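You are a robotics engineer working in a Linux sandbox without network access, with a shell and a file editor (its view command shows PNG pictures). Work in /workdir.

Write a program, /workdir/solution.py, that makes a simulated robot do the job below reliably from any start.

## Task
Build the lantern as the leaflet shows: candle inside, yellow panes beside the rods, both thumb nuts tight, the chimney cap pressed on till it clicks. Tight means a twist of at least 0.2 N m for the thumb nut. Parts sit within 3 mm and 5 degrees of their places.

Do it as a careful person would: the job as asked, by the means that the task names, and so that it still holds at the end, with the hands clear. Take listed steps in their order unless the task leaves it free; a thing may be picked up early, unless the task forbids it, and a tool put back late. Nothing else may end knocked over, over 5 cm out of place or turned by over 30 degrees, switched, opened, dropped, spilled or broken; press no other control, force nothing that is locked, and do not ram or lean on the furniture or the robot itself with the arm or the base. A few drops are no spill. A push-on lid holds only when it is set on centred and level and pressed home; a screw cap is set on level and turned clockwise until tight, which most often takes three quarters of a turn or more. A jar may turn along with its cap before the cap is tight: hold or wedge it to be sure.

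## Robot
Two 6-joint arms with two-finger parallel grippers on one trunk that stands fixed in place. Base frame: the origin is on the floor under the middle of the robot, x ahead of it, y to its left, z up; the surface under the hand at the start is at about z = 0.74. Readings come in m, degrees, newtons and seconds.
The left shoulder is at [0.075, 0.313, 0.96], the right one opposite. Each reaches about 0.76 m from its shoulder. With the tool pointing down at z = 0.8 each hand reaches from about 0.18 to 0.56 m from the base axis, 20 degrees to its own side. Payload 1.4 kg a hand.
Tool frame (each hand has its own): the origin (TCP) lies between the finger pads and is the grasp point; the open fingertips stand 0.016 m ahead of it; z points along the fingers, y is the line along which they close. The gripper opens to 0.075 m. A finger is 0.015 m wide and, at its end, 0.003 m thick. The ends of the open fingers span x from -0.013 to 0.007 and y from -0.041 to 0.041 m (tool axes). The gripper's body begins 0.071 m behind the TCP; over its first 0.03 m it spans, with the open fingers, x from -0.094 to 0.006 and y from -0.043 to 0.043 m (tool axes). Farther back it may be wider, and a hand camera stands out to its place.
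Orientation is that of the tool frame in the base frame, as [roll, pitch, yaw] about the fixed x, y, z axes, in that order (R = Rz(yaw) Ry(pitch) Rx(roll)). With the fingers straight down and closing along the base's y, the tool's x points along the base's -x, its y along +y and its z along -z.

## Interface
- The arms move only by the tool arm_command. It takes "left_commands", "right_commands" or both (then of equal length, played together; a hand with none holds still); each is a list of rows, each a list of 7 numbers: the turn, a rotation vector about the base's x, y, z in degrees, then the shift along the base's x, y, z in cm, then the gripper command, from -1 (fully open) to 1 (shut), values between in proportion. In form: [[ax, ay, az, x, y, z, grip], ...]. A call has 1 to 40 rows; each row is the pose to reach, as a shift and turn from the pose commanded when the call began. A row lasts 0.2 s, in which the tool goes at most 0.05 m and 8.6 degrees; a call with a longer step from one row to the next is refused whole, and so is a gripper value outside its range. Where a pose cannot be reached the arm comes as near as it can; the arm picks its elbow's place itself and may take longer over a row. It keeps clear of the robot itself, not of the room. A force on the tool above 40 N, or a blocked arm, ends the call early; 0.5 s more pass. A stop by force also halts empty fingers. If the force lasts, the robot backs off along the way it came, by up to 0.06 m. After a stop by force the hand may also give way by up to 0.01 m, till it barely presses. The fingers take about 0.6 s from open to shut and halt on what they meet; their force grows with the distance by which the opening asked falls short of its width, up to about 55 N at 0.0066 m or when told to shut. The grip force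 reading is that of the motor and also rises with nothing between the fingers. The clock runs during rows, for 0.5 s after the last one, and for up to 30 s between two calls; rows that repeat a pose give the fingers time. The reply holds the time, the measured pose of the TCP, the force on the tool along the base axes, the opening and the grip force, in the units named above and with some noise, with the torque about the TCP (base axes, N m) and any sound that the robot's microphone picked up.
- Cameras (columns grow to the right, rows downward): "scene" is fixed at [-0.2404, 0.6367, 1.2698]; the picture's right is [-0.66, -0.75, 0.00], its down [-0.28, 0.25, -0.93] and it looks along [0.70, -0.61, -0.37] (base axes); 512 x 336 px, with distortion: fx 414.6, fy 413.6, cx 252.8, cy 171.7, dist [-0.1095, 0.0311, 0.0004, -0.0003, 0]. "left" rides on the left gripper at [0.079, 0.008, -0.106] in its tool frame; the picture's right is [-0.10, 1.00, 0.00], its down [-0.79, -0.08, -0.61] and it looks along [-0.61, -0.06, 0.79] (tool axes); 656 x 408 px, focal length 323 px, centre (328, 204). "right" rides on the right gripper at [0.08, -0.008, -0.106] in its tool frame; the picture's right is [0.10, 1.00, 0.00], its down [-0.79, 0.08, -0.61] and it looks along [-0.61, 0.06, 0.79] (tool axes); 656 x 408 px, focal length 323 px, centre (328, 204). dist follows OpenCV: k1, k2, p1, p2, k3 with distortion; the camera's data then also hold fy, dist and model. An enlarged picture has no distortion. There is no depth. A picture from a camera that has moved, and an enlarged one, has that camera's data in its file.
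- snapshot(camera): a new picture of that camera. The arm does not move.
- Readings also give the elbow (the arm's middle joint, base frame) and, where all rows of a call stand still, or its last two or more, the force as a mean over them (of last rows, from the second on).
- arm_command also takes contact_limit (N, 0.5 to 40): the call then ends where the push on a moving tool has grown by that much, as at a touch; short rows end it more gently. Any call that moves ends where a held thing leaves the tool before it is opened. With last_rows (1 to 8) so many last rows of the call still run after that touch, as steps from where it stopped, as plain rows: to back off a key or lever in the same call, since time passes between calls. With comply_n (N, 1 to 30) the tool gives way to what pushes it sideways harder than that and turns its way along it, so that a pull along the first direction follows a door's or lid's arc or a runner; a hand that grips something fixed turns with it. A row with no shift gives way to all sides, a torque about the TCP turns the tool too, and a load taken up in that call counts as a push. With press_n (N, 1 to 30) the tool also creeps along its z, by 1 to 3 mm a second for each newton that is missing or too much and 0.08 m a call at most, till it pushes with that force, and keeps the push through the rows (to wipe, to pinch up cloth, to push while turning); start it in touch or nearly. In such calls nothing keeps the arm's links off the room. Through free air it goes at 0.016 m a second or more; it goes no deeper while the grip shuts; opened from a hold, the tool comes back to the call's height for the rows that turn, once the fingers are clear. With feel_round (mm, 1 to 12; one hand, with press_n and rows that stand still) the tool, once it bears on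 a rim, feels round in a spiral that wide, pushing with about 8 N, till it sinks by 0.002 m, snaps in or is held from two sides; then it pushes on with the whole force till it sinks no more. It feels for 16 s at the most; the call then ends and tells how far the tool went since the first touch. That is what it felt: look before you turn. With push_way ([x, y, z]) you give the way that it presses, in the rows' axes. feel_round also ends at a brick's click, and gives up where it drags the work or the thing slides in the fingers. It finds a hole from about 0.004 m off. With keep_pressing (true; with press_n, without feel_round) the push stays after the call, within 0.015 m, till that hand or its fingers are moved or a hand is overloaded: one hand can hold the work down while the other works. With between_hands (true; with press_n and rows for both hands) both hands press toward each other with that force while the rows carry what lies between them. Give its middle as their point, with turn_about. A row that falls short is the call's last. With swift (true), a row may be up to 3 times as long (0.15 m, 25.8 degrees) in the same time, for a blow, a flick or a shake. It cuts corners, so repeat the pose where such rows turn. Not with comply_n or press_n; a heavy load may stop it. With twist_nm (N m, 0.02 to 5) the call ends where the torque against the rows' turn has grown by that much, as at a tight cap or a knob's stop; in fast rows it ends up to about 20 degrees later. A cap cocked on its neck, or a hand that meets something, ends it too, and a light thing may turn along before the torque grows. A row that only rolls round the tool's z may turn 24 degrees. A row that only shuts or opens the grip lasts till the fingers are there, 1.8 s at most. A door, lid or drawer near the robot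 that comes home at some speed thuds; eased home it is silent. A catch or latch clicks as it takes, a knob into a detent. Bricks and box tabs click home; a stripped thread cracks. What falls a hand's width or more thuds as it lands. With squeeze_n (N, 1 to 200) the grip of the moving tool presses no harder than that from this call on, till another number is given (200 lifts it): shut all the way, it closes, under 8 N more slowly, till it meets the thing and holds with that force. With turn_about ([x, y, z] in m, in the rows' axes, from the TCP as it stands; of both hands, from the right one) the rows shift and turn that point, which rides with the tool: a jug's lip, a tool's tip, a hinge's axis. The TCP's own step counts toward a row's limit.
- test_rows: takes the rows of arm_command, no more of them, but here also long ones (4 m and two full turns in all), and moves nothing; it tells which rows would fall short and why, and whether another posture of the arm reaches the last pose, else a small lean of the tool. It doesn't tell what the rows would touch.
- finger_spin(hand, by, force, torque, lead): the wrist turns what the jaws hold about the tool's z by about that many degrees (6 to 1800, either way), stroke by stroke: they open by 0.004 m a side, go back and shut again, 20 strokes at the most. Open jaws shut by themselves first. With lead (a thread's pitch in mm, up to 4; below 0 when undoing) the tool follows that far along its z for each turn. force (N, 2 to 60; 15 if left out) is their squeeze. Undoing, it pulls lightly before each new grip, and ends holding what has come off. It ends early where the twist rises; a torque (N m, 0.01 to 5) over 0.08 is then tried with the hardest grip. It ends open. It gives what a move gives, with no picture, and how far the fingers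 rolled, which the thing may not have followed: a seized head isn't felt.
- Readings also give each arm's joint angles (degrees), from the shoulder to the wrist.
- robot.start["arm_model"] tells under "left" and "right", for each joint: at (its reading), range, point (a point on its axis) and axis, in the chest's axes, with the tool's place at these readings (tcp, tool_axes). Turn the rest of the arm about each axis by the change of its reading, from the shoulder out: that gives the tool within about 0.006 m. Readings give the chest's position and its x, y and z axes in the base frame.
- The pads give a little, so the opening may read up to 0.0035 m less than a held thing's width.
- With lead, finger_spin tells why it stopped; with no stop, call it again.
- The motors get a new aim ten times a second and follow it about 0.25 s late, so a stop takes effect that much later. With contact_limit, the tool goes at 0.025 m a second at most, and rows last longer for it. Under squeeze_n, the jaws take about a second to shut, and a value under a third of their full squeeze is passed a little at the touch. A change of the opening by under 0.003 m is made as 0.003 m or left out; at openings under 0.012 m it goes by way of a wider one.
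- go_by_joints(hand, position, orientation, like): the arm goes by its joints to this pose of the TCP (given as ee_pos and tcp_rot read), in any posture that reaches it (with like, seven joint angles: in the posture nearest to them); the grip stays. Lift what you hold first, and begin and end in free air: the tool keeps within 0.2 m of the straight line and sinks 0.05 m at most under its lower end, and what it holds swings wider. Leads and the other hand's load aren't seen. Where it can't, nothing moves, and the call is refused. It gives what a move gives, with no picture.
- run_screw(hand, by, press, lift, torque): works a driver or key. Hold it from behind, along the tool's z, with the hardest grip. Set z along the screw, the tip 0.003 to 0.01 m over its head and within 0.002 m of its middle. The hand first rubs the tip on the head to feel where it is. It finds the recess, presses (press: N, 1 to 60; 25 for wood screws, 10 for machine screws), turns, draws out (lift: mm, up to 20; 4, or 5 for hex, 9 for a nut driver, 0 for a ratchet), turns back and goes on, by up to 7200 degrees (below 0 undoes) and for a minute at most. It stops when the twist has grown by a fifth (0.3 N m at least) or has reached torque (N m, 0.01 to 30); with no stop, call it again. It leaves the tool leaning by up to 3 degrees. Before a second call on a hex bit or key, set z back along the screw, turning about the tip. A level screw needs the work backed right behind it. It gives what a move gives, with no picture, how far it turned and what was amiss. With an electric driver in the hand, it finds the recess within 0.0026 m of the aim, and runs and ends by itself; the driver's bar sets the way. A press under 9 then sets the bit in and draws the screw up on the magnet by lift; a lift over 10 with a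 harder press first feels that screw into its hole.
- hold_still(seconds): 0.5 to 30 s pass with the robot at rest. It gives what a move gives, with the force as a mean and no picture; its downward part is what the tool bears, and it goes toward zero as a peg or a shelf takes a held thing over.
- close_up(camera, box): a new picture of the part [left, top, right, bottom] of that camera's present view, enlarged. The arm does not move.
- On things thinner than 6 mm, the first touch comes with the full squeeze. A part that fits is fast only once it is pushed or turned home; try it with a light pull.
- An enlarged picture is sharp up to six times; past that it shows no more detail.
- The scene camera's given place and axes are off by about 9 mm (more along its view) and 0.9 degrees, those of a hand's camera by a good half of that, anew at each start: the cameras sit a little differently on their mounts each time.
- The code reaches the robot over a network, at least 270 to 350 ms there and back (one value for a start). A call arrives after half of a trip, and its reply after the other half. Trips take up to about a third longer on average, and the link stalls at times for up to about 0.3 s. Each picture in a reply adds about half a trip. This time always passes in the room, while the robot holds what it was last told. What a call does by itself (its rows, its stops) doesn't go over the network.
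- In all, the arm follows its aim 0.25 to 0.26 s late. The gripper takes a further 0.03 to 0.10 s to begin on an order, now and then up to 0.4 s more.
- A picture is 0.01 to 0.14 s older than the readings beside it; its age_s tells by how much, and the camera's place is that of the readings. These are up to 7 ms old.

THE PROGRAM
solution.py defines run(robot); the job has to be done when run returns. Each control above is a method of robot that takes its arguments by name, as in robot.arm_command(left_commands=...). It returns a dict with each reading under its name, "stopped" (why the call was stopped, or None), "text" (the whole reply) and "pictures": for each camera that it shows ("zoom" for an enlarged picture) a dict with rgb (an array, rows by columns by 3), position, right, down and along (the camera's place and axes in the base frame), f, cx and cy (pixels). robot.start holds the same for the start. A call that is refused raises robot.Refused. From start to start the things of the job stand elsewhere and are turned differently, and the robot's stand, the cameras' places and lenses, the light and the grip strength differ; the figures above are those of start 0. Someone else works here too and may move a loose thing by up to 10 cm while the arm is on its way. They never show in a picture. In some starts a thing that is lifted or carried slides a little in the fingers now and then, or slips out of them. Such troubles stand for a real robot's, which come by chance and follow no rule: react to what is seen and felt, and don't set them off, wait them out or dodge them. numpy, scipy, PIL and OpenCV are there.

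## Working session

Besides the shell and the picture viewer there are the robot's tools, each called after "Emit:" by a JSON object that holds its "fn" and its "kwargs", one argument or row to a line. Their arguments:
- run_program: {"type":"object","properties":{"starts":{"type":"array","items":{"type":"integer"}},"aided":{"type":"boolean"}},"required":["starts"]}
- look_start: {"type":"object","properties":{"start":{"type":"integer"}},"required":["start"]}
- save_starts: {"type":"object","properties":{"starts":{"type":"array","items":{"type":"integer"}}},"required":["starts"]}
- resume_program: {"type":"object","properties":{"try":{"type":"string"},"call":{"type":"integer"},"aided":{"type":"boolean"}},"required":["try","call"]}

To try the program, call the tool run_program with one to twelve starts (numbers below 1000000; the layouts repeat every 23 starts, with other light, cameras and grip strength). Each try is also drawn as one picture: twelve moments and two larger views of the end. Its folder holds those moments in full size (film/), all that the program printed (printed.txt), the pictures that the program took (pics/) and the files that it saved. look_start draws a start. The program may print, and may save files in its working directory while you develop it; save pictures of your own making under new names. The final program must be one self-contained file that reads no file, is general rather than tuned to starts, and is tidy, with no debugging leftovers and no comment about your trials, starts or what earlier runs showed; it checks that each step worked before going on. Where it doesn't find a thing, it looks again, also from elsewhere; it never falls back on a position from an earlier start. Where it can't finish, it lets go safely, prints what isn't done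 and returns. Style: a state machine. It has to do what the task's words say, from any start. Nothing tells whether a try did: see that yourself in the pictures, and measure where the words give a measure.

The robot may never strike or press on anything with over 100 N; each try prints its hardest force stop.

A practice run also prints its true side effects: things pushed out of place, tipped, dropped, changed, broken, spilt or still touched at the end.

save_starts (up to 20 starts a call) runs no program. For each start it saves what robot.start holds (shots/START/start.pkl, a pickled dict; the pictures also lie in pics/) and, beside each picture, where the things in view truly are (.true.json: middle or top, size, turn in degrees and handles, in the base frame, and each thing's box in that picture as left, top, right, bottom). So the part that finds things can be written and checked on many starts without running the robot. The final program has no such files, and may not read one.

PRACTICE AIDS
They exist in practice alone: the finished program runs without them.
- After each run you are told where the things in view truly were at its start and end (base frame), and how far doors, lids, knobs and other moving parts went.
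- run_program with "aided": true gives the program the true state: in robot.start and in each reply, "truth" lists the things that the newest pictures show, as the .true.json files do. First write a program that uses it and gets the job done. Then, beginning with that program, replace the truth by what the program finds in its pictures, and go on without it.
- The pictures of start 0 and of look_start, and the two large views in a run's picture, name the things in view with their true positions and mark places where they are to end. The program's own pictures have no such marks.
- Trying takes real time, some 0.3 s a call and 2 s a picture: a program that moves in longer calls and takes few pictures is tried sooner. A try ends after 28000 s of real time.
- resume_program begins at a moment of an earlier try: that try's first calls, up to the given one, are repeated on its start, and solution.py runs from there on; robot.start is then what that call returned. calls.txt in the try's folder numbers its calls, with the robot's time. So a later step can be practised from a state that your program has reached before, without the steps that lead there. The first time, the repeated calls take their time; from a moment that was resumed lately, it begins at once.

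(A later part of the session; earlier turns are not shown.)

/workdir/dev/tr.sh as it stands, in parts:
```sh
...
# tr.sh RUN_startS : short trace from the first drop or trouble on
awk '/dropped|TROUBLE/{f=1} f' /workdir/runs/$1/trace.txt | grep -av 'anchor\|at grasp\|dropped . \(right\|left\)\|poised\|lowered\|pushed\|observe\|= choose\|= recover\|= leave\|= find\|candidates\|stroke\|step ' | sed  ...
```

Emit:
{"fn": "run_program", "kwargs": {
  "starts": [221,225,226,227,229,214]
}}

```text
start 221: the program ran to its end; ended at 1593 s after 702 calls; force stops 0; side effects: none; picture: runs/046_start221/film.png
truly, at the start (base frame, m): lantern base middle [0.499, -0.075, 0.813], turned -100.0 degrees; grooved post middle [0.601, 0.148, 0.812], turned -83.0 degrees; grooved post middle [0.555, 0.143, 0.812], turned -83.0 degrees; grooved post middle [0.51, 0.137, 0.812], turned -83.0 degrees; grooved post middle [0.464, 0.132, 0.812], turned -83.0 degrees; red glass pane middle [0.587, 0.253, 0.802], turned -83.0 degrees; red glass pane middle [0.541, 0.248, 0.802], turned -83.0 degrees; yellow glass pane middle [0.499, 0.242, 0.802], turned -83.0 degrees; yellow glass pane middle [0.453, 0.237, 0.802], turned -83.0 degrees; pillar candle middle [0.38, -0.184, 0.77], turned 10.0 degrees; lantern roof middle [0.595, -0.31, 0.781], turned -90.0 degrees; thumb nut middle [0.432, -0.276, 0.747], turned -155.0 degrees; thumb nut middle [0.485, -0.337, 0.757], turned 90.0 degrees; chimney cap middle [0.392, -0.426, 0.752], turned -77.0 degrees; teal t-shirt middle [0.503, 0.489, 0.772], its own corners (two of the hem, then the upper outer ends) [[0.424, 0.485, 0.741], [0.496, 0.493, 0.741], [0.552, 0.391, 0.741], [0.448, 0.566, 0.741]], the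 middle of its top edge [0.587, 0.466, 0.745], 20% lying open; square parts board middle [0.56, -0.31, 0.745], turned -90.0 degrees
truly, at the end (base frame, m): lantern base middle [0.272, -0.021, 0.813], turned -104.0 degrees; grooved post middle [0.235, 0.039, 0.808], turned -104.0 degrees; grooved post middle [0.211, -0.058, 0.808], turned 167.0 degrees; grooved post middle [0.332, 0.016, 0.808], turned -104.0 degrees; grooved post middle [0.308, -0.081, 0.808], turned -104.0 degrees; red glass pane middle [0.223, -0.009, 0.816], turned -104.0 degrees; red glass pane middle [0.319, -0.033, 0.816], turned -104.0 degrees; yellow glass pane middle [0.283, 0.028, 0.816], turned -14.0 degrees; yellow glass pane middle [0.26, -0.07, 0.816], turned -14.0 degrees; pillar candle middle [0.271, -0.021, 0.794], turned -43.0 degrees; lantern roof middle [0.271, -0.021, 0.901], turned -103.0 degrees; thumb nut middle [0.29, 0.057, 0.882], turned 135.0 degrees; thumb nut middle [0.253, -0.099, 0.882], turned 112.0 degrees; chimney cap middle [0.271, -0.021, 0.936], turned -76.0 degrees; pane stand middle [0.53, 0.205, 0.757], turned -83.0 degrees; teal t-shirt middle [0.503, 0.489, 0.772], its own corners (two of the hem, then the upper outer ends) [[0.424, 0.485, 0.741], [0.496, 0.493, 0.741], [0.552, 0.391, 0.741], [0.448, 0.566, 0.741]], the middle of its top edge [0.587, 0.466, 0.745], 20% lying open

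start 225: the program ran to its end; ended at 1456 s after 632 calls; force stops 1, the hardest at 42 N; side effects: none; picture: runs/046_start225/film.png
truly, at the start (base frame, m): lantern base middle [0.481, -0.059, 0.813], turned -98.0 degrees; grooved post middle [0.628, 0.183, 0.812], turned -80.0 degrees; grooved post middle [0.582, 0.175, 0.812], turned -80.0 degrees; grooved post middle [0.537, 0.168, 0.812], turned -80.0 degrees; grooved post middle [0.492, 0.16, 0.812], turned -80.0 degrees; red glass pane middle [0.608, 0.287, 0.802], turned -80.0 degrees; red glass pane middle [0.563, 0.28, 0.802], turned -80.0 degrees; yellow glass pane middle [0.521, 0.272, 0.802], turned -80.0 degrees; yellow glass pane middle [0.475, 0.265, 0.802], turned -80.0 degrees; pillar candle middle [0.483, -0.225, 0.78], turned -160.0 degrees; lantern roof middle [0.616, -0.359, 0.781], turned 170.0 degrees; thumb nut middle [0.409, -0.28, 0.747], turned 22.0 degrees; thumb nut middle [0.479, -0.354, 0.757], turned 89.0 degrees; chimney cap middle [0.408, -0.41, 0.752], turned -93.0 degrees; teal t-shirt middle [0.503, 0.489, 0.772], its own corners (two of the hem, then the upper outer ends) [[0.424, 0.485, 0.741], [0.496, 0.493, 0.741], [0.552, 0.391, 0.741], [0.448, 0.566, 0.741]], the middle of its top edge [0.587, 0.466, 0.745], 20% lying open; square parts board middle [0.555, -0.329, 0.745], turned -91.0 degrees
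truly, at the end (base frame, m): lantern base middle [0.281, -0.019, 0.813], turned -99.0 degrees; grooved post middle [0.239, 0.038, 0.808], turned 171.0 degrees; grooved post middle [0.338, 0.022, 0.808], turned -99.0 degrees; grooved post middle [0.223, -0.061, 0.808], turned 171.0 degrees; grooved post middle [0.322, -0.076, 0.808], turned 171.0 degrees; red glass pane middle [0.231, -0.011, 0.816], turned -99.0 degrees; red glass pane middle [0.33, -0.027, 0.816], turned -99.0 degrees; yellow glass pane middle [0.288, 0.031, 0.816], turned -9.0 degrees; yellow glass pane middle [0.272, -0.069, 0.816], turned -9.0 degrees; pillar candle middle [0.28, -0.019, 0.794], turned -138.0 degrees; lantern roof middle [0.28, -0.018, 0.901], turned -99.0 degrees; thumb nut middle [0.293, 0.06, 0.882], turned -31.0 degrees; thumb nut middle [0.268, -0.098, 0.882], turned 136.0 degrees; chimney cap middle [0.28, -0.018, 0.936], turned -32.0 degrees; square parts board middle [0.555, -0.328, 0.745], turned -91.0 degrees; teal t-shirt middle [0.503, 0.489, 0.772], its own corners (two of the hem, then the upper outer ends) [[0.424, 0.485, 0.741], [0.496, 0.493, 0.741], [0.552, 0.391, 0.741], [0.448, 0.566, 0.741]], the middle of its top edge [0.587, 0.466, 0.745], 20% lying open

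start 226: the program ran to its end; ended at 1416 s after 610 calls; force stops 0; side effects: none; picture: runs/046_start226/film.png
truly, at the start (base frame, m): lantern base middle [0.486, -0.028, 0.813], turned -85.0 degrees; grooved post middle [0.626, 0.181, 0.812], turned -80.0 degrees; grooved post middle [0.581, 0.173, 0.812], turned -80.0 degrees; grooved post middle [0.536, 0.165, 0.812], turned -80.0 degrees; grooved post middle [0.49, 0.156, 0.812], turned -80.0 degrees; red glass pane middle [0.606, 0.285, 0.802], turned -80.0 degrees; red glass pane middle [0.561, 0.277, 0.802], turned -80.0 degrees; yellow glass pane middle [0.518, 0.269, 0.802], turned -80.0 degrees; yellow glass pane middle [0.473, 0.261, 0.802], turned -80.0 degrees; pillar candle middle [0.372, -0.185, 0.77], turned -25.0 degrees; lantern roof middle [0.652, -0.412, 0.781], turned -118.0 degrees; thumb nut middle [0.371, -0.264, 0.747], turned 89.0 degrees; thumb nut middle [0.482, -0.36, 0.757], turned 89.0 degrees; chimney cap middle [0.452, -0.447, 0.758], turned 55.0 degrees; teal t-shirt middle [0.503, 0.489, 0.772], its own corners (two of the hem, then the upper outer ends) [[0.424, 0.485, 0.741], [0.496, 0.493, 0.741], [0.552, 0.391, 0.741], [0.448, 0.566, 0.741]], the middle of its top edge [0.587, 0.466, 0.745], 20% lying open; square parts board middle [0.558, -0.333, 0.745], turned -91.0 degrees
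truly, at the end (base frame, m): lantern base middle [0.29, -0.012, 0.813], turned -87.0 degrees; grooved post middle [0.237, 0.035, 0.808], turned -177.0 degrees; grooved post middle [0.337, 0.041, 0.808], turned -177.0 degrees; grooved post middle [0.243, -0.065, 0.808], turned -177.0 degrees; grooved post middle [0.343, -0.059, 0.808], turned -177.0 degrees; red glass pane middle [0.24, -0.015, 0.816], turned -87.0 degrees; red glass pane middle [0.34, -0.009, 0.816], turned -87.0 degrees; yellow glass pane middle [0.287, 0.038, 0.816], turned 3.0 degrees; yellow glass pane middle [0.293, -0.062, 0.816], turned 3.0 degrees; pillar candle middle [0.289, -0.012, 0.794], turned -7.0 degrees; lantern roof middle [0.291, -0.011, 0.901], turned -86.0 degrees; thumb nut middle [0.286, 0.068, 0.882], turned -119.0 degrees; thumb nut middle [0.295, -0.092, 0.882], turned 114.0 degrees; chimney cap middle [0.291, -0.011, 0.936], turned -141.0 degrees; teal t-shirt middle [0.503, 0.489, 0.772], its own corners (two of the hem, then the upper outer ends) [[0.424, 0.485, 0.741], [0.496, 0.493, 0.741], [0.552, 0.391, 0.741], [0.448, 0.566, 0.741]], the middle of its top edge [0.587, 0.466, 0.745], 20% lying open; pane stand middle [0.549, 0.234, 0.757], turned -79.0 degrees

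start 227: the program ran to its end; ended at 1419 s after 619 calls; force stops 0; side effects: none; picture: runs/046_start227/film.png
truly, at the start (base frame, m): lantern base middle [0.481, 0.04, 0.813], turned -97.0 degrees; grooved post middle [0.625, 0.273, 0.812], turned -79.0 degrees; grooved post middle [0.58, 0.265, 0.812], turned -79.0 degrees; grooved post middle [0.535, 0.256, 0.812], turned -79.0 degrees; grooved post middle [0.49, 0.248, 0.812], turned -79.0 degrees; red glass pane middle [0.604, 0.377, 0.802], turned -79.0 degrees; red glass pane middle [0.559, 0.369, 0.802], turned -79.0 degrees; yellow glass pane middle [0.517, 0.361, 0.802], turned -79.0 degrees; yellow glass pane middle [0.472, 0.352, 0.802], turned -79.0 degrees; pillar candle middle [0.513, -0.113, 0.78], turned -146.0 degrees; lantern roof middle [0.619, -0.242, 0.781], turned 178.0 degrees; thumb nut middle [0.418, -0.168, 0.747], turned 121.0 degrees; thumb nut middle [0.485, -0.237, 0.757], turned 90.0 degrees; chimney cap middle [0.488, -0.373, 0.752], turned -162.0 degrees; square parts board middle [0.56, -0.21, 0.745], turned -90.0 degrees; teal t-shirt middle [0.503, 0.589, 0.772], its own corners (two of the hem, then the upper outer ends) [[0.424, 0.585, 0.741], [0.496, 0.593, 0.741], [0.552, 0.491, 0.741], [0.448, 0.666, 0.741]], the middle of its top edge [0.587, 0.566, 0.745], 20% lying open
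truly, at the end (base frame, m): lantern base middle [0.271, -0.014, 0.813], turned -96.0 degrees; grooved post middle [0.226, 0.041, 0.808], turned 175.0 degrees; grooved post middle [0.326, 0.031, 0.808], turned -95.0 degrees; grooved post middle [0.216, -0.058, 0.808], turned 174.0 degrees; grooved post middle [0.316, -0.068, 0.808], turned 175.0 degrees; red glass pane middle [0.221, -0.009, 0.816], turned 85.0 degrees; red glass pane middle [0.321, -0.018, 0.816], turned 84.0 degrees; yellow glass pane middle [0.275, 0.036, 0.816], turned 175.0 degrees; yellow glass pane middle [0.266, -0.064, 0.816], turned 174.0 degrees; pillar candle middle [0.27, -0.014, 0.794], turned -93.0 degrees; lantern roof middle [0.27, -0.013, 0.901], turned -95.0 degrees; thumb nut middle [0.279, 0.066, 0.882], turned -142.0 degrees; thumb nut middle [0.263, -0.093, 0.882], turned 98.0 degrees; chimney cap middle [0.27, -0.013, 0.936], turned -96.0 degrees; pane stand middle [0.545, 0.323, 0.757], turned -79.0 degrees; striped cloth middle [0.477, -0.515, 0.761], its own corners [[0.583, -0.501, 0.753], [0.55, -0.593, 0.741], [0.472, -0.566, 0.788], [0.414, -0.419, 0.741]], 25% lying open

start 229: the program ran to its end; ended at 1477 s after 649 calls; force stops 0; side effects: none; picture: runs/046_start229/film.png
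truly, at the start (base frame, m): lantern base middle [0.494, 0.069, 0.813], turned -84.0 degrees; grooved post middle [0.622, 0.244, 0.812], turned -89.0 degrees; grooved post middle [0.576, 0.243, 0.812], turned -89.0 degrees; grooved post middle [0.53, 0.242, 0.812], turned -89.0 degrees; grooved post middle [0.484, 0.242, 0.812], turned -89.0 degrees; red glass pane middle [0.619, 0.35, 0.802], turned -89.0 degrees; red glass pane middle [0.573, 0.349, 0.802], turned -89.0 degrees; yellow glass pane middle [0.53, 0.348, 0.802], turned -89.0 degrees; yellow glass pane middle [0.484, 0.348, 0.802], turned -89.0 degrees; pillar candle middle [0.419, -0.093, 0.77], turned -133.0 degrees; lantern roof middle [0.64, -0.268, 0.781], turned -178.0 degrees; thumb nut middle [0.416, -0.21, 0.747], turned 98.0 degrees; thumb nut middle [0.485, -0.237, 0.757], turned 90.0 degrees; chimney cap middle [0.432, -0.37, 0.752], turned 103.0 degrees; square parts board middle [0.56, -0.21, 0.745], turned -90.0 degrees; teal t-shirt middle [0.503, 0.589, 0.772], its own corners (two of the hem, then the upper outer ends) [[0.424, 0.585, 0.741], [0.496, 0.593, 0.741], [0.552, 0.491, 0.741], [0.448, 0.666, 0.741]], the middle of its top edge [0.587, 0.566, 0.745], 20% lying open
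truly, at the end (base frame, m): lantern base middle [0.278, -0.017, 0.813], turned -83.0 degrees; grooved post middle [0.222, 0.026, 0.808], turned -173.0 degrees; grooved post middle [0.321, 0.039, 0.808], turned -173.0 degrees; grooved post middle [0.234, -0.073, 0.808], turned -172.0 degrees; grooved post middle [0.333, -0.061, 0.808], turned -173.0 degrees; red glass pane middle [0.228, -0.024, 0.816], turned 97.0 degrees; red glass pane middle [0.327, -0.011, 0.816], turned 97.0 degrees; yellow glass pane middle [0.271, 0.032, 0.816], turned -173.0 degrees; yellow glass pane middle [0.283, -0.067, 0.816], turned -173.0 degrees; pillar candle middle [0.277, -0.017, 0.794], turned -127.0 degrees; lantern roof middle [0.278, -0.016, 0.901], turned -82.0 degrees; thumb nut middle [0.268, 0.062, 0.882], turned 18.0 degrees; thumb nut middle [0.287, -0.097, 0.882], turned 76.0 degrees; chimney cap middle [0.278, -0.016, 0.936], turned -173.0 degrees; pane stand middle [0.549, 0.307, 0.757], turned -89.0 degrees; striped cloth middle [0.477, -0.515, 0.761], its own corners [[0.583, -0.501, 0.753], [0.55, -0.593, 0.741], [0.472, -0.566, 0.788], [0.414, -0.419, 0.741]], 25% lying open

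start 214: the program ran to its end; ended at 2009 s after 861 calls; force stops 0; side effects: none; picture: runs/046_start214/film.png
truly, at the start (base frame, m): lantern base middle [0.485, 0.052, 0.813], turned -76.0 degrees; grooved post middle [0.617, 0.247, 0.812], turned -86.0 degrees; grooved post middle [0.571, 0.244, 0.812], turned -86.0 degrees; grooved post middle [0.525, 0.241, 0.812], turned -86.0 degrees; grooved post middle [0.479, 0.238, 0.812], turned -86.0 degrees; red glass pane middle [0.608, 0.353, 0.802], turned -86.0 degrees; red glass pane middle [0.562, 0.35, 0.802], turned -86.0 degrees; yellow glass pane middle [0.519, 0.347, 0.802], turned -86.0 degrees; yellow glass pane middle [0.474, 0.344, 0.802], turned -86.0 degrees; pillar candle middle [0.584, -0.063, 0.759], turned 3.0 degrees; lantern roof middle [0.638, -0.214, 0.781], turned 4.0 degrees; thumb nut middle [0.411, -0.189, 0.747], turned 102.0 degrees; thumb nut middle [0.48, -0.237, 0.757], turned 89.0 degrees; chimney cap middle [0.457, -0.327, 0.759], turned -173.0 degrees; teal t-shirt middle [0.503, 0.589, 0.772], its own corners (two of the hem, then the upper outer ends) [[0.424, 0.585, 0.741], [0.496, 0.593, 0.741], [0.552, 0.491, 0.741], [0.448, 0.666, 0.741]], the middle of its top edge [0.587, 0.567, 0.745], 20% lying open; pane stand middle [0.543, 0.308, 0.757], turned -86.0 degrees
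truly, at the end (base frame, m): lantern base middle [0.279, -0.016, 0.813], turned -80.0 degrees; grooved post middle [0.221, 0.025, 0.808], turned -170.0 degrees; grooved post middle [0.32, 0.042, 0.808], turned -170.0 degrees; grooved post middle [0.238, -0.074, 0.808], turned -170.0 degrees; grooved post middle [0.336, -0.057, 0.808], turned -170.0 degrees; red glass pane middle [0.229, -0.025, 0.816], turned 100.0 degrees; red glass pane middle [0.328, -0.008, 0.816], turned 100.0 degrees; yellow glass pane middle [0.27, 0.033, 0.816], turned -170.0 degrees; yellow glass pane middle [0.287, -0.065, 0.816], turned -170.0 degrees; pillar candle middle [0.278, -0.016, 0.794], turned 84.0 degrees; lantern roof middle [0.28, -0.015, 0.901], turned 100.0 degrees; thumb nut middle [0.266, 0.063, 0.882], turned -163.0 degrees; thumb nut middle [0.292, -0.095, 0.882], turned 98.0 degrees; chimney cap middle [0.28, -0.015, 0.936], turned -41.0 degrees; pane stand middle [0.547, 0.308, 0.757], turned -86.0 degrees; striped cloth middle [0.477, -0.515, 0.761], its own corners [[0.583, -0.501, 0.753], [0.55, -0.593, 0.741], [0.47, -0.564, 0.768], [0.415, -0.419, 0.741]], 26% lying open
```

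```bash
cd /workdir; for s in 221 225 226 227 229 214; do echo "== $s"; grep -a 'TROUBLE\|Error' runs/046_start$s/trace.txt | cut -c1-200; done; grep -a -B6 -A6 'TROUBLE' runs/046_start225/trace.txt | cut -c1-220
```

```text
== 221
86 t201 TROUBLE fetch the candle is not where it was
276 t626 TROUBLE insert the red pane does not go home
== 225
578 t1318 TROUBLE press stopped in row 2 (right hand): the force on the tool passed its limit at 42 N (the readings are from after the stop); the commanded pose is now the measured one
== 226
== 227
== 229
465 t1058 TROUBLE fetch stopped in row 6 (right hand): the held thing left the tool; the commanded pose is now the measured one
== 214
89 t207 TROUBLE regrip the fingers met something on their way to the candle
151 t364 TROUBLE regrip the fingers met something on their way to the candle
193 t466 TROUBLE regrip the fingers met something on their way to the candle
235 t568 TROUBLE regrip the fingers met something on their way to the candle
572 t1310 press 21 [ 1.232  -0.6193 -4.9383]  [0.3, 0.7, 19.1] 25.8
573 t1311 press 24 [ 1.444  -0.8141 -5.3399]  [-0.7, -1.5, 21.3] 25.8
574 t1313 press 27 [ 0.7923 -2.3012 -7.6441]  [0.0, 0.3, 24.6] 25.8
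575 t1314 press 30 [  0.622   -2.415  -10.8494]  [-0.9, -0.9, 28.1] 25.9
576 t1316 press 33 [  0.5969  -2.7426 -11.2274]  [-1.7, -0.4, 32.1] 25.9
577 t1317 press 36 [  0.7126  -2.6274 -11.5453]  [-2.7, -4.0, 34.2] 26
578 t1318 TROUBLE press stopped in row 2 (right hand): the force on the tool passed its limit at 42 N (the readings are from after the stop); the commanded pose is now the measured one
578 t1318/2013/81 ===== recover 
581 t1323/2019/81 ===== find 
581 t1323/2019/81 ===== review 
584 t1334 anchor share 0.94 n 653 [[281.  -15.7 740.3] yaw 81.3 lean 0.1] [-0.49  0.82  0.28  0.13 -0.01  0.02] 
586 t1341 anchor share 0.96 n 861 [[281.4 -15.1 739.6] yaw 81.4 lean 0.1] [ 0.48  0.16 -0.4   0.06  0.07  0.09] 
587 t1341 anchor share 0.99 n 204 [[281.4 -15.3 740.3] yaw 81.3 lean 0.0] [-0.1   0.27  0.26 -0.03 -0.01 -0.02] 
```

View /workdir/runs/046_start214/film.png

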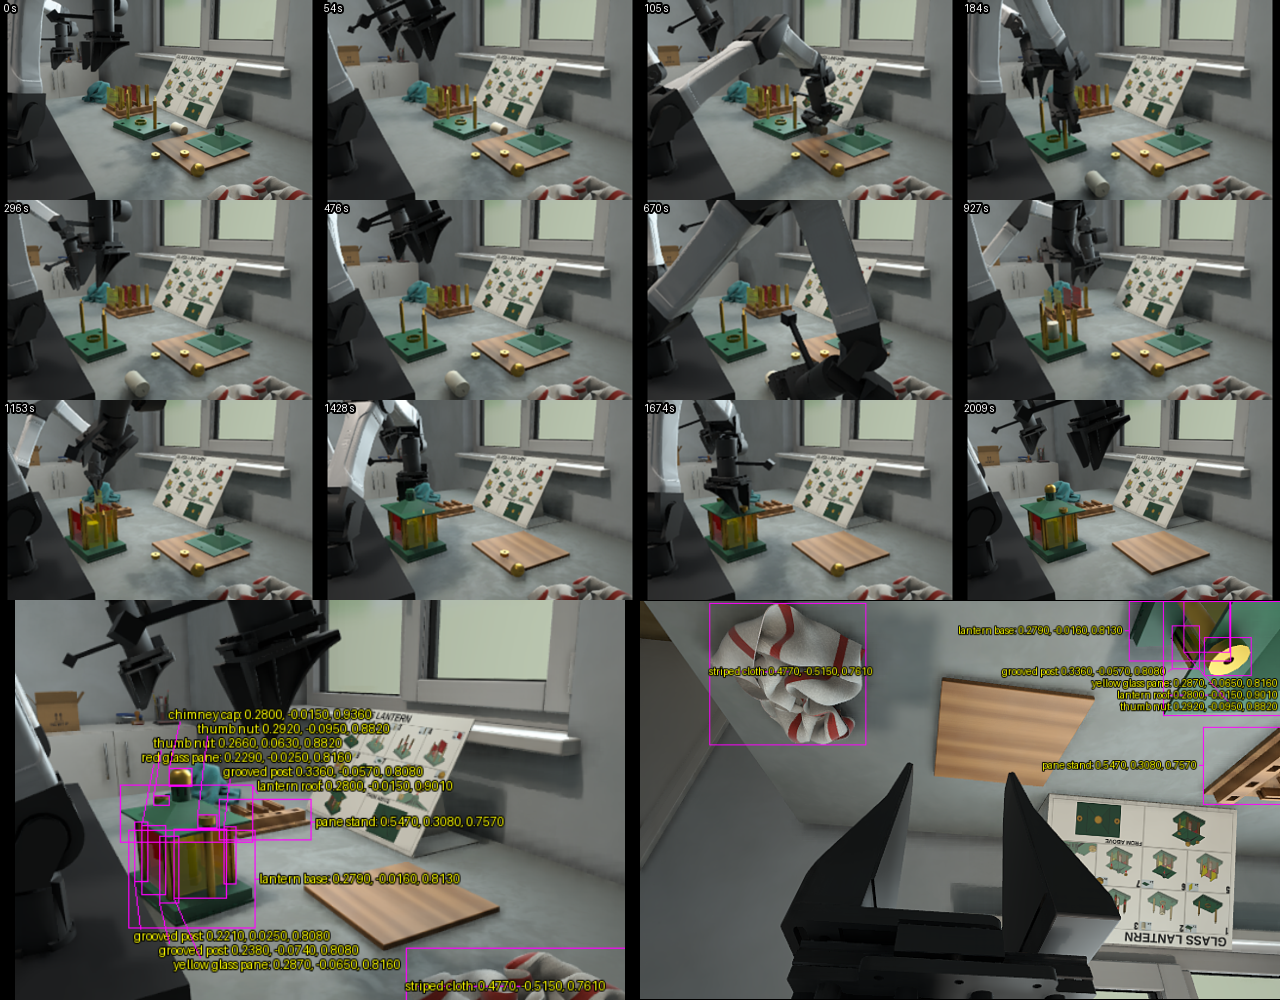

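```bash
cd /workdir && awk '$1>=50 && $1<=300' runs/046_start214/trace.txt | grep -av 'anchor\|= choose\|= recover\|= find\|slide' | sed 's/  \[(.*//; s#/[0-9]*/[0-9]* =====# ==#' | cut -c1-170 | head -90; grep -a '^#8[5-9] ' runs/046_start214/replies.txt | sed 's/left_[a-z_ ]*: [^|]*| //g' | cut -c1-400
```

```text
50 t105 at grasp [-0.25  0.86 -1.12 -0.11 -0.17 -0.09]
52 t108 shut 0.0369 [-0.21  0.18 -0.5  -0.02 -0.1   0.04]
59 t126 == draw_base 
64 t147 at grasp [-1.1   1.23  0.39  0.04 -0.11 -0.07]
66 t150 shut 0.0126 [-0.27 -0.13  0.36  0.19 -0.21  0.02]
67 t154 at grasp [-1.1  -0.6  -0.49  0.11  0.28 -0.06]
69 t157 shut 0.0125 [-0.12 -1.01 -0.72  0.12 -0.03  0.12]
85 t187 == regrip candle
88 t202 refresh candle share 0.91 n 214 [[ 296.  -273.3  758.2] yaw 99.9 lean 90.2] [ 0.81 -3.18  3.18  0.16  0.2  -0.04]
89 t207 at grasp [ 0.03  3.48 -8.38 -0.73 -0.62  0.12]
89 t207 TROUBLE regrip the fingers met something on their way to the candle
94 t217 candidates ['candle'] [(0.31, [492.0, -523.0, 768.0]), (0.28, [718.0, -46.0, 759.0]), (0.27, [483.0, -484.0, 768.0]), (0.26, [555.0, -537.0, 768.0]), (0.22, [515.
98 t226 identify candle share 0.28 n 339 [[ 489.  -529.3  733.5] yaw 0.3 lean 1.1]
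102 t235 identify candle share 0.48 n 379 [[724.4 -78.7 761.5] yaw -19.4 lean 91.7]
104 t241 candidates ['candle'] [(0.3, [718.0, -46.0, 759.0]), (0.25, [552.0, -534.0, 768.0]), (0.25, [468.0, -460.0, 768.0]), (0.24, [466.0, -485.0, 768.0]), (0.22, [480.
108 t249 identify candle share 0.41 n 352 [[718.1 -21.2 760.9] yaw 177.3 lean 90.1]
112 t258 identify candle share 0.39 n 334 [[ 575.7 -536.1  764. ] yaw 117.1 lean 85.6]
114 t263 candidates ['candle'] [(0.31, [451.0, -554.0, 768.0]), (0.28, [531.0, -559.0, 768.0]), (0.28, [576.0, -525.0, 759.0]), (0.25, [708.0, -45.0, 768.0]), (0.24, [487
118 t273 identify candle share 0.27 n 350 [[ 419.  -560.2  744.7] yaw -2.2 lean 0.9]
122 t283 identify candle share 0.28 n 347 [[ 516.9 -544.9  732.2] yaw -0.1 lean 0.2]
124 t288 candidates ['candle'] [(0.54, [330.0, 348.0, 768.0]), (0.53, [300.0, -302.0, 759.0]), (0.49, [314.0, 563.0, 759.0]), (0.48, [495.0, 587.0, 759.0]), (0.43, [331.0
128 t301 identify candle share 0.09 n 272 [[356.1 342.5 745.3] yaw 0.1 lean 0.1]
132 t308 identify candle share 0.57 n 289 [[ 298.2 -274.7  759.7] yaw -175.8 lean 89.5]
134 t315 candidates ['candle'] [(0.34, [689.0, 287.0, 759.0]), (0.24, [726.0, -51.0, 759.0]), (0.24, [674.0, -306.0, 768.0]), (0.22, [701.0, -35.0, 768.0]), (0.19, [471.0
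138 t325 identify candle share 0.35 n 190 [[680.2 293.6 750.9] yaw -133.7 lean 68.7]
142 t334 identify candle share 0.18 n 373 [[ 660.9 -301.2  736.2] yaw 0.0 lean 0.5]
144 t339 candidates ['candle'] [(0.54, [299.0, -303.0, 759.0]), (0.41, [751.0, -652.0, 768.0]), (0.4, [778.0, -578.0, 759.0]), (0.39, [481.0, -489.0, 759.0]), (0.35, [515
148 t349 identify candle share 0.94 n 296 [[ 299.5 -273.6  759.1] yaw 176.2 lean 90.6]
148 t349 wick 0.5533843 0.09262836 [[ 299.5 -273.6  759.1] yaw 176.2 lean 90.6]
148 t349 found candle [[ 299.5 -273.6  759.1] yaw 90.2 lean 90.6]
148 t349 == regrip candle
150 t360 refresh candle share 0.93 n 213 [[ 295.7 -273.4  757.9] yaw 89.0 lean 90.2] [ 1.23 -3.76 -0.21  0.28 -0.44  0.01]
151 t364 at grasp [ 0.31  3.   -5.31 -0.78 -0.31  0.2 ]
151 t364 TROUBLE regrip the fingers met something on their way to the candle
156 t374 candidates ['candle'] [(0.31, [492.0, -525.0, 768.0]), (0.27, [558.0, -538.0, 768.0]), (0.27, [718.0, -45.0, 759.0]), (0.26, [484.0, -478.0, 768.0]), (0.22, [556
160 t383 identify candle share 0.38 n 334 [[ 479.7 -534.7  741.3] yaw -2.5 lean 1.5]
164 t392 identify candle share 0.39 n 359 [[ 559.5 -487.3  761. ] yaw 148.2 lean 90.4]
166 t397 candidates ['candle'] [(0.31, [718.0, -45.0, 759.0]), (0.26, [532.0, -502.0, 768.0]), (0.26, [468.0, -459.0, 768.0]), (0.25, [467.0, -485.0, 768.0]), (0.23, [484
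170 t407 identify candle share 0.47 n 346 [[724.2 -81.8 760.2] yaw -154.7 lean 91.9]
174 t416 identify candle share 0.53 n 220 [[ 570.  -500.9  749.7] yaw 145.8 lean 62.7]
176 t421 candidates ['candle'] [(0.29, [454.0, -554.0, 768.0]), (0.29, [581.0, -525.0, 759.0]), (0.27, [536.0, -559.0, 768.0]), (0.26, [406.0, -469.0, 770.0]), (0.24, [71
180 t428 identify candle share 0.35 n 355 [[ 490.5 -550.5  773.6] yaw 164.8 lean 84.9]
184 t436 identify candle share 0.30 n 337 [[ 580.5 -500.4  747.7] yaw -139.3 lean 71.9]
186 t442 candidates ['candle'] [(0.53, [300.0, -302.0, 759.0]), (0.28, [149.0, -121.0, 770.0]), (0.28, [148.0, 0.0, 768.0]), (0.27, [184.0, 81.0, 768.0]), (0.27, [184.0, 
190 t450 identify candle share 0.78 n 370 [[ 299.  -334.6  759.6] yaw -4.4 lean 90.1]
190 t450 wick 0.09547426 0.4883476 [[ 299.  -334.6  759.6] yaw -4.4 lean 90.1]
190 t450 found candle [[ 299.2 -274.8  759.5] yaw -90.2 lean 89.9]
190 t450 == regrip candle
192 t461 refresh candle share 0.93 n 214 [[ 295.9 -273.6  758.1] yaw 145.4 lean 90.2] [ 1.35 -3.35 -1.21 -0.05  0.22 -0.23]
193 t466 at grasp [ 0.6   3.83 -8.7  -1.03 -0.27  0.13]
193 t466 TROUBLE regrip the fingers met something on their way to the candle
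198 t476 candidates ['candle'] [(0.3, [491.0, -524.0, 768.0]), (0.29, [536.0, -504.0, 768.0]), (0.26, [480.0, -468.0, 759.0]), (0.25, [719.0, -46.0, 759.0]), (0.24, [528.
202 t487 identify candle share 0.40 n 358 [[ 505.9 -496.2  754.9] yaw -146.6 lean 69.1]
206 t496 identify candle share 0.40 n 314 [[ 570.1 -532.3  763. ] yaw 150.6 lean 71.4]
208 t500 candidates ['candle'] [(0.31, [717.0, -45.0, 759.0]), (0.26, [468.0, -482.0, 768.0]), (0.25, [534.0, -502.0, 768.0]), (0.21, [429.0, -427.0, 768.0]), (0.21, [712
212 t509 identify candle share 0.39 n 341 [[718.  -20.4 760.5] yaw 1.3 lean 90.1]
216 t517 identify candle share 0.32 n 359 [[ 439.2 -485.4  745.6] yaw -0.4 lean 0.9]
218 t522 candidates ['candle'] [(0.31, [454.0, -555.0, 768.0]), (0.28, [576.0, -525.0, 759.0]), (0.28, [534.0, -559.0, 768.0]), (0.25, [704.0, -48.0, 768.0]), (0.23, [489
222 t530 identify candle share 0.29 n 366 [[ 456.1 -563.1  741.4] yaw -2.2 lean 0.7]
226 t540 identify candle share 0.37 n 328 [[ 579.7 -528.6  756.4] yaw 174.4 lean 70.4]
228 t546 candidates ['candle'] [(0.57, [300.0, -301.0, 759.0]), (0.28, [149.0, -2.0, 768.0]), (0.26, [149.0, -112.0, 768.0]), (0.26, [183.0, 41.0, 768.0]), (0.24, [183.0,
232 t552 identify candle share 0.85 n 312 [[ 298.8 -333.9  759. ] yaw -177.0 lean 90.6]
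232 t552 wick 0.045977175 0.43739167 [[ 298.8 -333.9  759. ] yaw -177.0 lean 90.6]
232 t552 found candle [[ 299.6 -274.1  758.4] yaw -90.7 lean 89.4]
232 t552 == regrip candle
234 t564 refresh candle share 0.93 n 217 [[ 295.7 -273.4  758.2] yaw 173.4 lean 90.1] [ 0.23 -3.85 -0.64 -0.51  0.65 -0.45]
235 t568 at grasp [-0.04  4.77 -7.89 -1.05 -0.67 -0.12]
235 t568 TROUBLE regrip the fingers met something on their way to the candle
240 t578 candidates ['candle'] [(0.3, [718.0, -47.0, 759.0]), (0.29, [555.0, -537.0, 768.0]), (0.27, [492.0, -523.0, 768.0]), (0.26, [480.0, -468.0, 759.0]), (0.22, [468.
244 t587 identify candle share 0.46 n 449 [[708.5 -17.  766.2] yaw -129.7 lean 86.9]
248 t596 identify candle share 0.30 n 339 [[ 582.8 -558.1  755.8] yaw -54.7 lean 92.1]
250 t600 candidates ['candle'] [(0.31, [718.0, -45.0, 759.0]), (0.27, [551.0, -533.0, 768.0]), (0.24, [467.0, -485.0, 768.0]), (0.23, [428.0, -427.0, 768.0]), (0.23, [450
254 t613 identify candle share 0.44 n 378 [[717.2 -19.9 761.9] yaw -90.0 lean 88.3]
258 t625 identify candle share 0.31 n 372 [[ 573.4 -532.   757.2] yaw 157.8 lean 69.6]
260 t629 candidates ['candle'] [(0.3, [451.0, -554.0, 768.0]), (0.28, [576.0, -525.0, 759.0]), (0.27, [488.0, -594.0, 768.0]), (0.26, [533.0, -559.0, 768.0]), (0.25, [718
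264 t637 identify candle share 0.29 n 296 [[ 486.8 -559.6  719. ] yaw 0.1 lean 0.3]
268 t648 identify candle share 0.45 n 343 [[ 565.3 -490.4  757.6] yaw -139.1 lean 89.1]
270 t653 candidates ['candle'] [(0.56, [300.0, -301.0, 759.0]), (0.28, [149.0, -2.0, 768.0]), (0.26, [150.0, -115.0, 768.0]), (0.25, [185.0, 94.0, 759.0]), (0.25, [183.0,
274 t660 identify candle share 0.97 n 344 [[ 299.7 -274.7  759.3] yaw 179.0 lean 90.3]
274 t660 wick 0.46 0.07969838 [[ 299.7 -274.7  759.3] yaw 179.0 lean 90.3]
274 t660 found candle [[ 299.7 -274.7  759.3] yaw 90.1 lean 90.3]
274 t660 == regrip candle
276 t670 refresh candle share 0.94 n 213 [[ 295.9 -273.5  758.1] yaw 145.1 lean 90.1] [ 1.22 -3.79 -1.21  0.18 -0.19 -0.1 ]
277 t675 at grasp [-0.24  2.36 -4.79 -0.49 -0.48 -0.25]
279 t678 shut 0.0369 [ 0.25  2.76 -4.31 -0.53 -0.28 -0.1 ]
285 t696 == fetch candle
287 t704 refresh candle share 0.81 n 191 [[ 307.  -337.9  740.8] yaw 60.1 lean 1.1] [ 1.97 -4.22  0.81 -1.09 -0.18  0.07]
288 t708 at grasp [-0.88  0.84  0.47  0.04 -0.09 -0.02]
290 t711 shut 0.0369 [0.93 0.04 0.49 0.13 0.2  0.08]
291 t713 == insert 
#85 close_up {'camera': 'left', 'box': [99.94585374331191, 0.0, 556.1110717579681, 283.7125136432618]} 1.44 times; it has an f, cx and cy of its own
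#86 arm_command {'right_commands': 40} t: 198.8 | right_ee_pos: [0.2952, -0.3404, 0.8051] | right_tcp_rot: [171.9, -39.2, 104.0] | right_force: [0.0, -0.1, 0.3] | right_moment: [-0.02, 0.03, 0.02] | right_opening: 0.0597 | right_gripper_force: 0.1 | right_joint angles: [-36.2, 37.8, 0.0, 117.7, 51.5, 59.4, 35.2]
#87 arm_command {'right_commands': 13} t: 202.2 | right_ee_pos: [0.2896, -0.353, 0.7927] | right_tcp_rot: [-179.1, -43.3, 88.1] | right_force: [0.2, 0.0, -1.3] | right_moment: [0.04, -0.05, 0.02] | right_opening: 0.0597 | right_gripper_force: 0.0 | right_joint angles: [-41.2, 42.6, 0.0, 116.8, 52.2, 58.6, 41.2]
#88 close_up {'camera': 'right', 'box': [209.50003845959043, 48.625607489436504, 450.9823680579037, 198.8158368737533]} 2.72 times; it has an f, cx and cy of its own
#89 arm_command {'right_commands': 15} t: 206.6 | right_ee_pos: [0.2907, -0.3284, 0.7641] | right_tcp_rot: [179.9, -43.2, 88.0] | right_force: [-1.1, -3.3, 5.6] | right_moment: [-0.61, 0.13, 0.05] | right_opening: 0.0596 | right_gripper_force: 0.1 | right_joint angles: [-37.7, 45.2, 0.0, 122.0, 41.4, 56.2, 45.5]
```

```bash
cd /workdir && awk '$1>=222 && $1<=300' runs/046_start221/trace.txt | grep -av 'anchor\|= choose\|= recover\|= find\|slide' | sed 's/  \[(.*//; s#/[0-9]*/[0-9]* =====# ==#' | cut -c1-170; echo; awk '$1>=545' runs/046_start225/trace.txt | grep -av 'anchor\|= choose\|= recover\|= find\|slide' | sed 's/  \[(.*//; s#/[0-9]*/[0-9]* =====# ==#' | cut -c1-170
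```

```text
222 t484 observe post share 0.96 n 469 [[245.8  43.2 746.1] yaw -13.2 lean 0.1] [ 0.01  0.54  0.11  0.07  0.07 -0.18]  
222 t484 == fetch red pane
224 t493 refresh rack share 0.87 n 484 [[441.3 219.  739.5] yaw 5.3 lean 0.4] [-0.32 -0.89 -0.48 -0.44 -0.21  0.02]
225 t498 at grasp [ 0.58 -0.54 -0.05  0.05  0.09 -0.03]
227 t502 shut 0.0026 [ 0.52 -0.34 -0.13  0.05  0.09 -0.03]
228 t504 == insert 
232 t510 observe red pane share 0.94 n 271 [[334.3 -24.7 882.6] yaw 77.0 lean 0.8] [ 3.77 -1.6   0.3  -0.39 -0.58  0.17]  
233 t514 poised [ 0.6908  1.6471 -1.587 ]
234 t517 poised [-0.9071  0.2538 -1.3015]
235 t520 poised [ 0.3241  0.0776 -0.747 ]
236 t522 lowered [  3.6012  -5.974  104.1621] [-0.01, -0.76, -0.42, -0.54, -0.31, -0.04]
238 t522 observe red pane share 0.92 n 271 [[335.3 -35.5 867.8] yaw 76.9 lean 1.4] [-0.35 -0.22 -0.21 -0.1  -0.57  0.17]  
240 t533 poised [-0.2705  0.9643 -1.2351]
241 t536 poised [-0.4954 -0.1416  0.6378]
242 t538 lowered [  2.3638  -5.1354 103.5515] [-0.05, -0.74, -0.35, -0.39, -0.3, 0.08]
244 t538 observe red pane share 0.92 n 273 [[333.3 -32.8 867.3] yaw 76.6 lean 1.1] [ 0.86  0.42 -0.38  0.09 -0.09 -0.06]  
246 t549 poised [-0.4077  0.7745  1.267 ]
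247 t552 poised [ 0.3947 -0.6064  0.6872]
248 t555 poised [-0.2328 -0.3627 -0.8365]
249 t557 lowered [  3.363   -5.0337 102.7986] [-0.03, -0.43, -0.67, -0.25, -0.16, 0.03]
251 t557 observe red pane share 0.94 n 271 [[334.5 -34.4 866.8] yaw 76.6 lean 1.4] [-0.71 -0.1  -0.02 -0.06  0.22 -0.05]  
253 t567 poised [0.5374 0.0935 1.057 ]
254 t569 lowered [  3.5721  -4.7329 103.1088] [-0.03, -0.45, -0.73, -0.16, -0.09, -0.02]
256 t569 observe red pane share 0.94 n 216 [[334.5 -32.9 866.6] yaw 75.8 lean 1.4] [ 0.52  0.42 -0.35 -0.17  0.17 -0.8 ]  
258 t580 poised [ 0.4004 -0.163  -0.7686]
259 t582 lowered [  5.3729  -4.8401 102.5386] [0.16, -0.53, -0.44, -0.59, -0.18, -0.28]
261 t582 observe red pane share 0.93 n 212 [[335.4 -34.5 866.2] yaw 76.5 lean 1.8] [-0.72  0.54 -0.24  0.    0.45 -0.08]  
263 t593 poised [ 0.6786  1.0365 -0.3854]
264 t596 poised [-0.8164 -0.1932  0.6746]
265 t599 poised [ 0.1749 -0.3422 -0.2846]
266 t601 lowered [  3.573   -5.2116 102.5562] [0.01, -0.57, -0.4, -0.54, -0.21, 0.08]
268 t601 observe red pane share 0.91 n 278 [[335.9 -34.4 866.9] yaw 77.6 lean 1.1] [-0.22 -1.12  0.45  0.07 -0.22  0.83]  
270 t611 poised [ 0.153  -0.1677  0.4662]
271 t613 lowered [  2.8154  -5.1062 103.119 ] [-0.11, -0.51, -0.64, -0.21, -0.12, 0.05]
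273 t613 observe red pane share 0.93 n 225 [[334.  -33.6 866.9] yaw 76.5 lean 1.2] [-0.3   0.51  0.1   0.04  0.09 -0.27]  
275 t624 poised [ 0.1824  0.5646 -0.8121]
276 t626 lowered [  2.5744  -6.0529 103.3408] [-0.08, -0.66, -0.4, -0.5, -0.36, 0.03]
276 t626 TROUBLE insert the red pane does not go home
277 t628 == insert 
280 t629 observe red pane share 0.92 n 279 [[331.7 -28.9 884.8] yaw 77.0 lean 0.5] [ 0.59 -0.31  0.15  0.07  0.39  0.27]  
281 t633 poised [-0.4226  0.1712  0.3632]
282 t636 lowered [  2.9322  -7.5382 103.2279] [-0.03, 0.05, -1.47, 0.11, -0.6, 0.07]
284 t636 observe red pane share 0.93 n 269 [[334.2 -36.  866.7] yaw 76.7 lean 1.4] [ 0.17  0.11 -0.43  0.08  0.15  0.05]  
286 t646 poised [-0.2024  0.4945 -2.5526]
287 t648 lowered [  3.8806  -4.272  103.3611] [0.08, -0.3, -1.03, 0.11, -0.14, 0.03]
289 t648 observe red pane share 0.91 n 219 [[334.2 -33.8 867.5] yaw 75.9 lean 1.6] [-0.88  0.66  0.34 -0.15  0.61 -1.01]  
291 t659 poised [ 0.0303 -0.3895  2.296 ]
292 t661 lowered [  4.1704  -6.4394 103.8376] [-0.06, -0.4, -0.94, -0.28, -0.17, 0.04]
294 t661 observe red pane share 0.94 n 222 [[335.9 -36.1 868.1] yaw 77.5 lean 1.2] [-0.73 -0.43  0.41  0.15 -0.26  0.66]  
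296 t671 poised [ 1.4339 -0.7023  0.4054]
297 t674 poised [-0.7771  0.8491 -1.4465]
298 t678 poised [-1.026   0.3139 -0.5005]
300 t683 circled [  3.3247  -5.6083 104.4454]

545 t1239 seen_at nut share 0.98 n 252 [[270.4 -94.6 874. ] yaw 81.3 lean 0.1] [-0.2  -0.73 -0.03 -0.08  0.1  -0.01] 0.92
545 t1239 == fetch cap
547 t1249 refresh cap share 0.98 n 145 [[ 413.7 -404.6  739.8] yaw -0.2 lean 0.3] [ 0.49 -0.1   0.17 -0.06 -0.13  0.  ]
548 t1253 at grasp [ 0.18 -0.68  0.24  0.21  0.02  0.07]
550 t1256 shut 0.0328 [ 0.12 -0.56  0.25  0.23 -0.07  0.17]
551 t1258 == insert 
555 t1270 observe cap share 0.98 n 79 [[282.8 -14.6 945. ] yaw 65.9 lean 0.3] [-0.5   0.01 -0.13 -0.09  0.4   0.  ]  
556 t1274 poised [ 0.194  -0.115  -1.8619]
557 t1276 lowered [0.3597 0.8652 2.3774] [-0.01, -0.1, -0.52, 0.37, 0.06, -0.11]
559 t1276 observe cap share 0.97 n 79 [[280.7 -14.4 926.5] yaw 66.2 lean 0.2] [ 0.09  0.78  0.13 -0.27  0.13 -0.  ]  
559 t1276 == press 
566 t1301 press 3 [ 0.0515 -1.5743 -1.1275]  [0.2, -0.1, 0.9] 25.8
567 t1302 press 6 [ 0.1531 -1.3722 -1.8436]  [-1.3, -0.8, 3.5] 25.8
568 t1304 press 9 [ 1.1391 -0.3018 -3.236 ]  [1.0, 0.6, 7.2] 25.8
569 t1305 press 12 [ 1.547  -0.6937 -3.6431]  [2.1, 1.4, 11.0] 25.8
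570 t1307 press 15 [ 1.4376 -0.6073 -3.9345]  [2.7, 2.3, 14.5] 25.8
571 t1308 press 18 [ 1.7521 -0.9016 -4.4347]  [0.0, 0.5, 16.7] 25.8
572 t1310 press 21 [ 1.232  -0.6193 -4.9383]  [0.3, 0.7, 19.1] 25.8
573 t1311 press 24 [ 1.444  -0.8141 -5.3399]  [-0.7, -1.5, 21.3] 25.8
574 t1313 press 27 [ 0.7923 -2.3012 -7.6441]  [0.0, 0.3, 24.6] 25.8
575 t1314 press 30 [  0.622   -2.415  -10.8494]  [-0.9, -0.9, 28.1] 25.9
576 t1316 press 33 [  0.5969  -2.7426 -11.2274]  [-1.7, -0.4, 32.1] 25.9
577 t1317 press 36 [  0.7126  -2.6274 -11.5453]  [-2.7, -4.0, 34.2] 26
578 t1318 TROUBLE press stopped in row 2 (right hand): the force on the tool passed its limit at 42 N (the readings are from after the stop); the commanded pose is now th
581 t1323 == review 
588 t1341 observe roof share 0.95 n 1022 [[280.9 -14.  870.2] yaw -98.6 lean 0.1] [ 0.02  0.33 -0.14 -0.15  0.   -0.05]  
593 t1355 seen_at cap share 0.95 n 267 [[281.5 -15.2 925.6] yaw 81.3 lean 0.4] [ 0.03  0.07  1.59 -0.19 -0.41  0.  ] 0.9178
593 t1355 == fetch cap
596 t1368 refresh cap share 0.94 n 148 [[281.5 -13.8 925.6] yaw 81.4 lean 0.3] [ 1.39  0.22 -0.01 -0.05  0.19  0.02]
597 t1372 at grasp [-0.26  0.43 -0.19  0.06 -0.08 -0.3 ]
599 t1375 shut 0.0329 [-0.1   0.17 -0.22  0.08 -0.08 -0.2 ]
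600 t1376 == insert 
603 t1382 observe cap share 1.00 n 63 [[280.9 -13.7 925.8] yaw 81.5 lean 0.2] [ 0.04  0.83  0.13  0.02 -0.15 -0.  ]  
603 t1382 == press 
610 t1410 press 3 [ 0.7728  1.7509 -2.675 ]  [-1.8, 0.8, 1.0] 26.2
611 t1411 press 6 [ 0.971   2.165  -3.6635]  [-1.1, 1.3, 4.8] 26.2
612 t1413 press 9 [ 0.6843  1.7658 -4.0607]  [2.0, -2.2, 9.6] 26.3
613 t1414 press 12 [ 0.4972  1.6691 -4.8496]  [0.9, -0.2, 10.6] 26.5
614 t1416 press 15 [ 0.5994  2.1749 -5.5249]  [-1.3, 1.5, 13.5] 26.6
615 t1417 press 18 [ 1.0933  2.192  -6.4298]  [1.1, -1.1, 17.1] 26.9
616 t1419 press 21 [ 1.1867  2.8012 -7.1218]  [0.1, -0.9, 20.3] 27.1
617 t1420 press 24 [  0.7046   3.8178 -10.1832]  snap
stops so far: 1, the hardest at 42 N [-0.7, -0.1, 23.4] 27.4
620 t1425 == review 
627 t1444 observe roof share 0.96 n 675 [[280.8 -13.5 870.3] yaw -98.6 lean 0.2] [-0.08 -0.12 -0.03 -0.14  0.07  0.08]  
631 t1452 seen_at cap share 0.96 n 258 [[281.2 -14.4 924.4] yaw 81.3 lean 0.5] [ 0.36  0.51  0.44 -0.23 -0.49  0.01] 0.9054
631 t1452 == withdraw 
632 t1455 END
```

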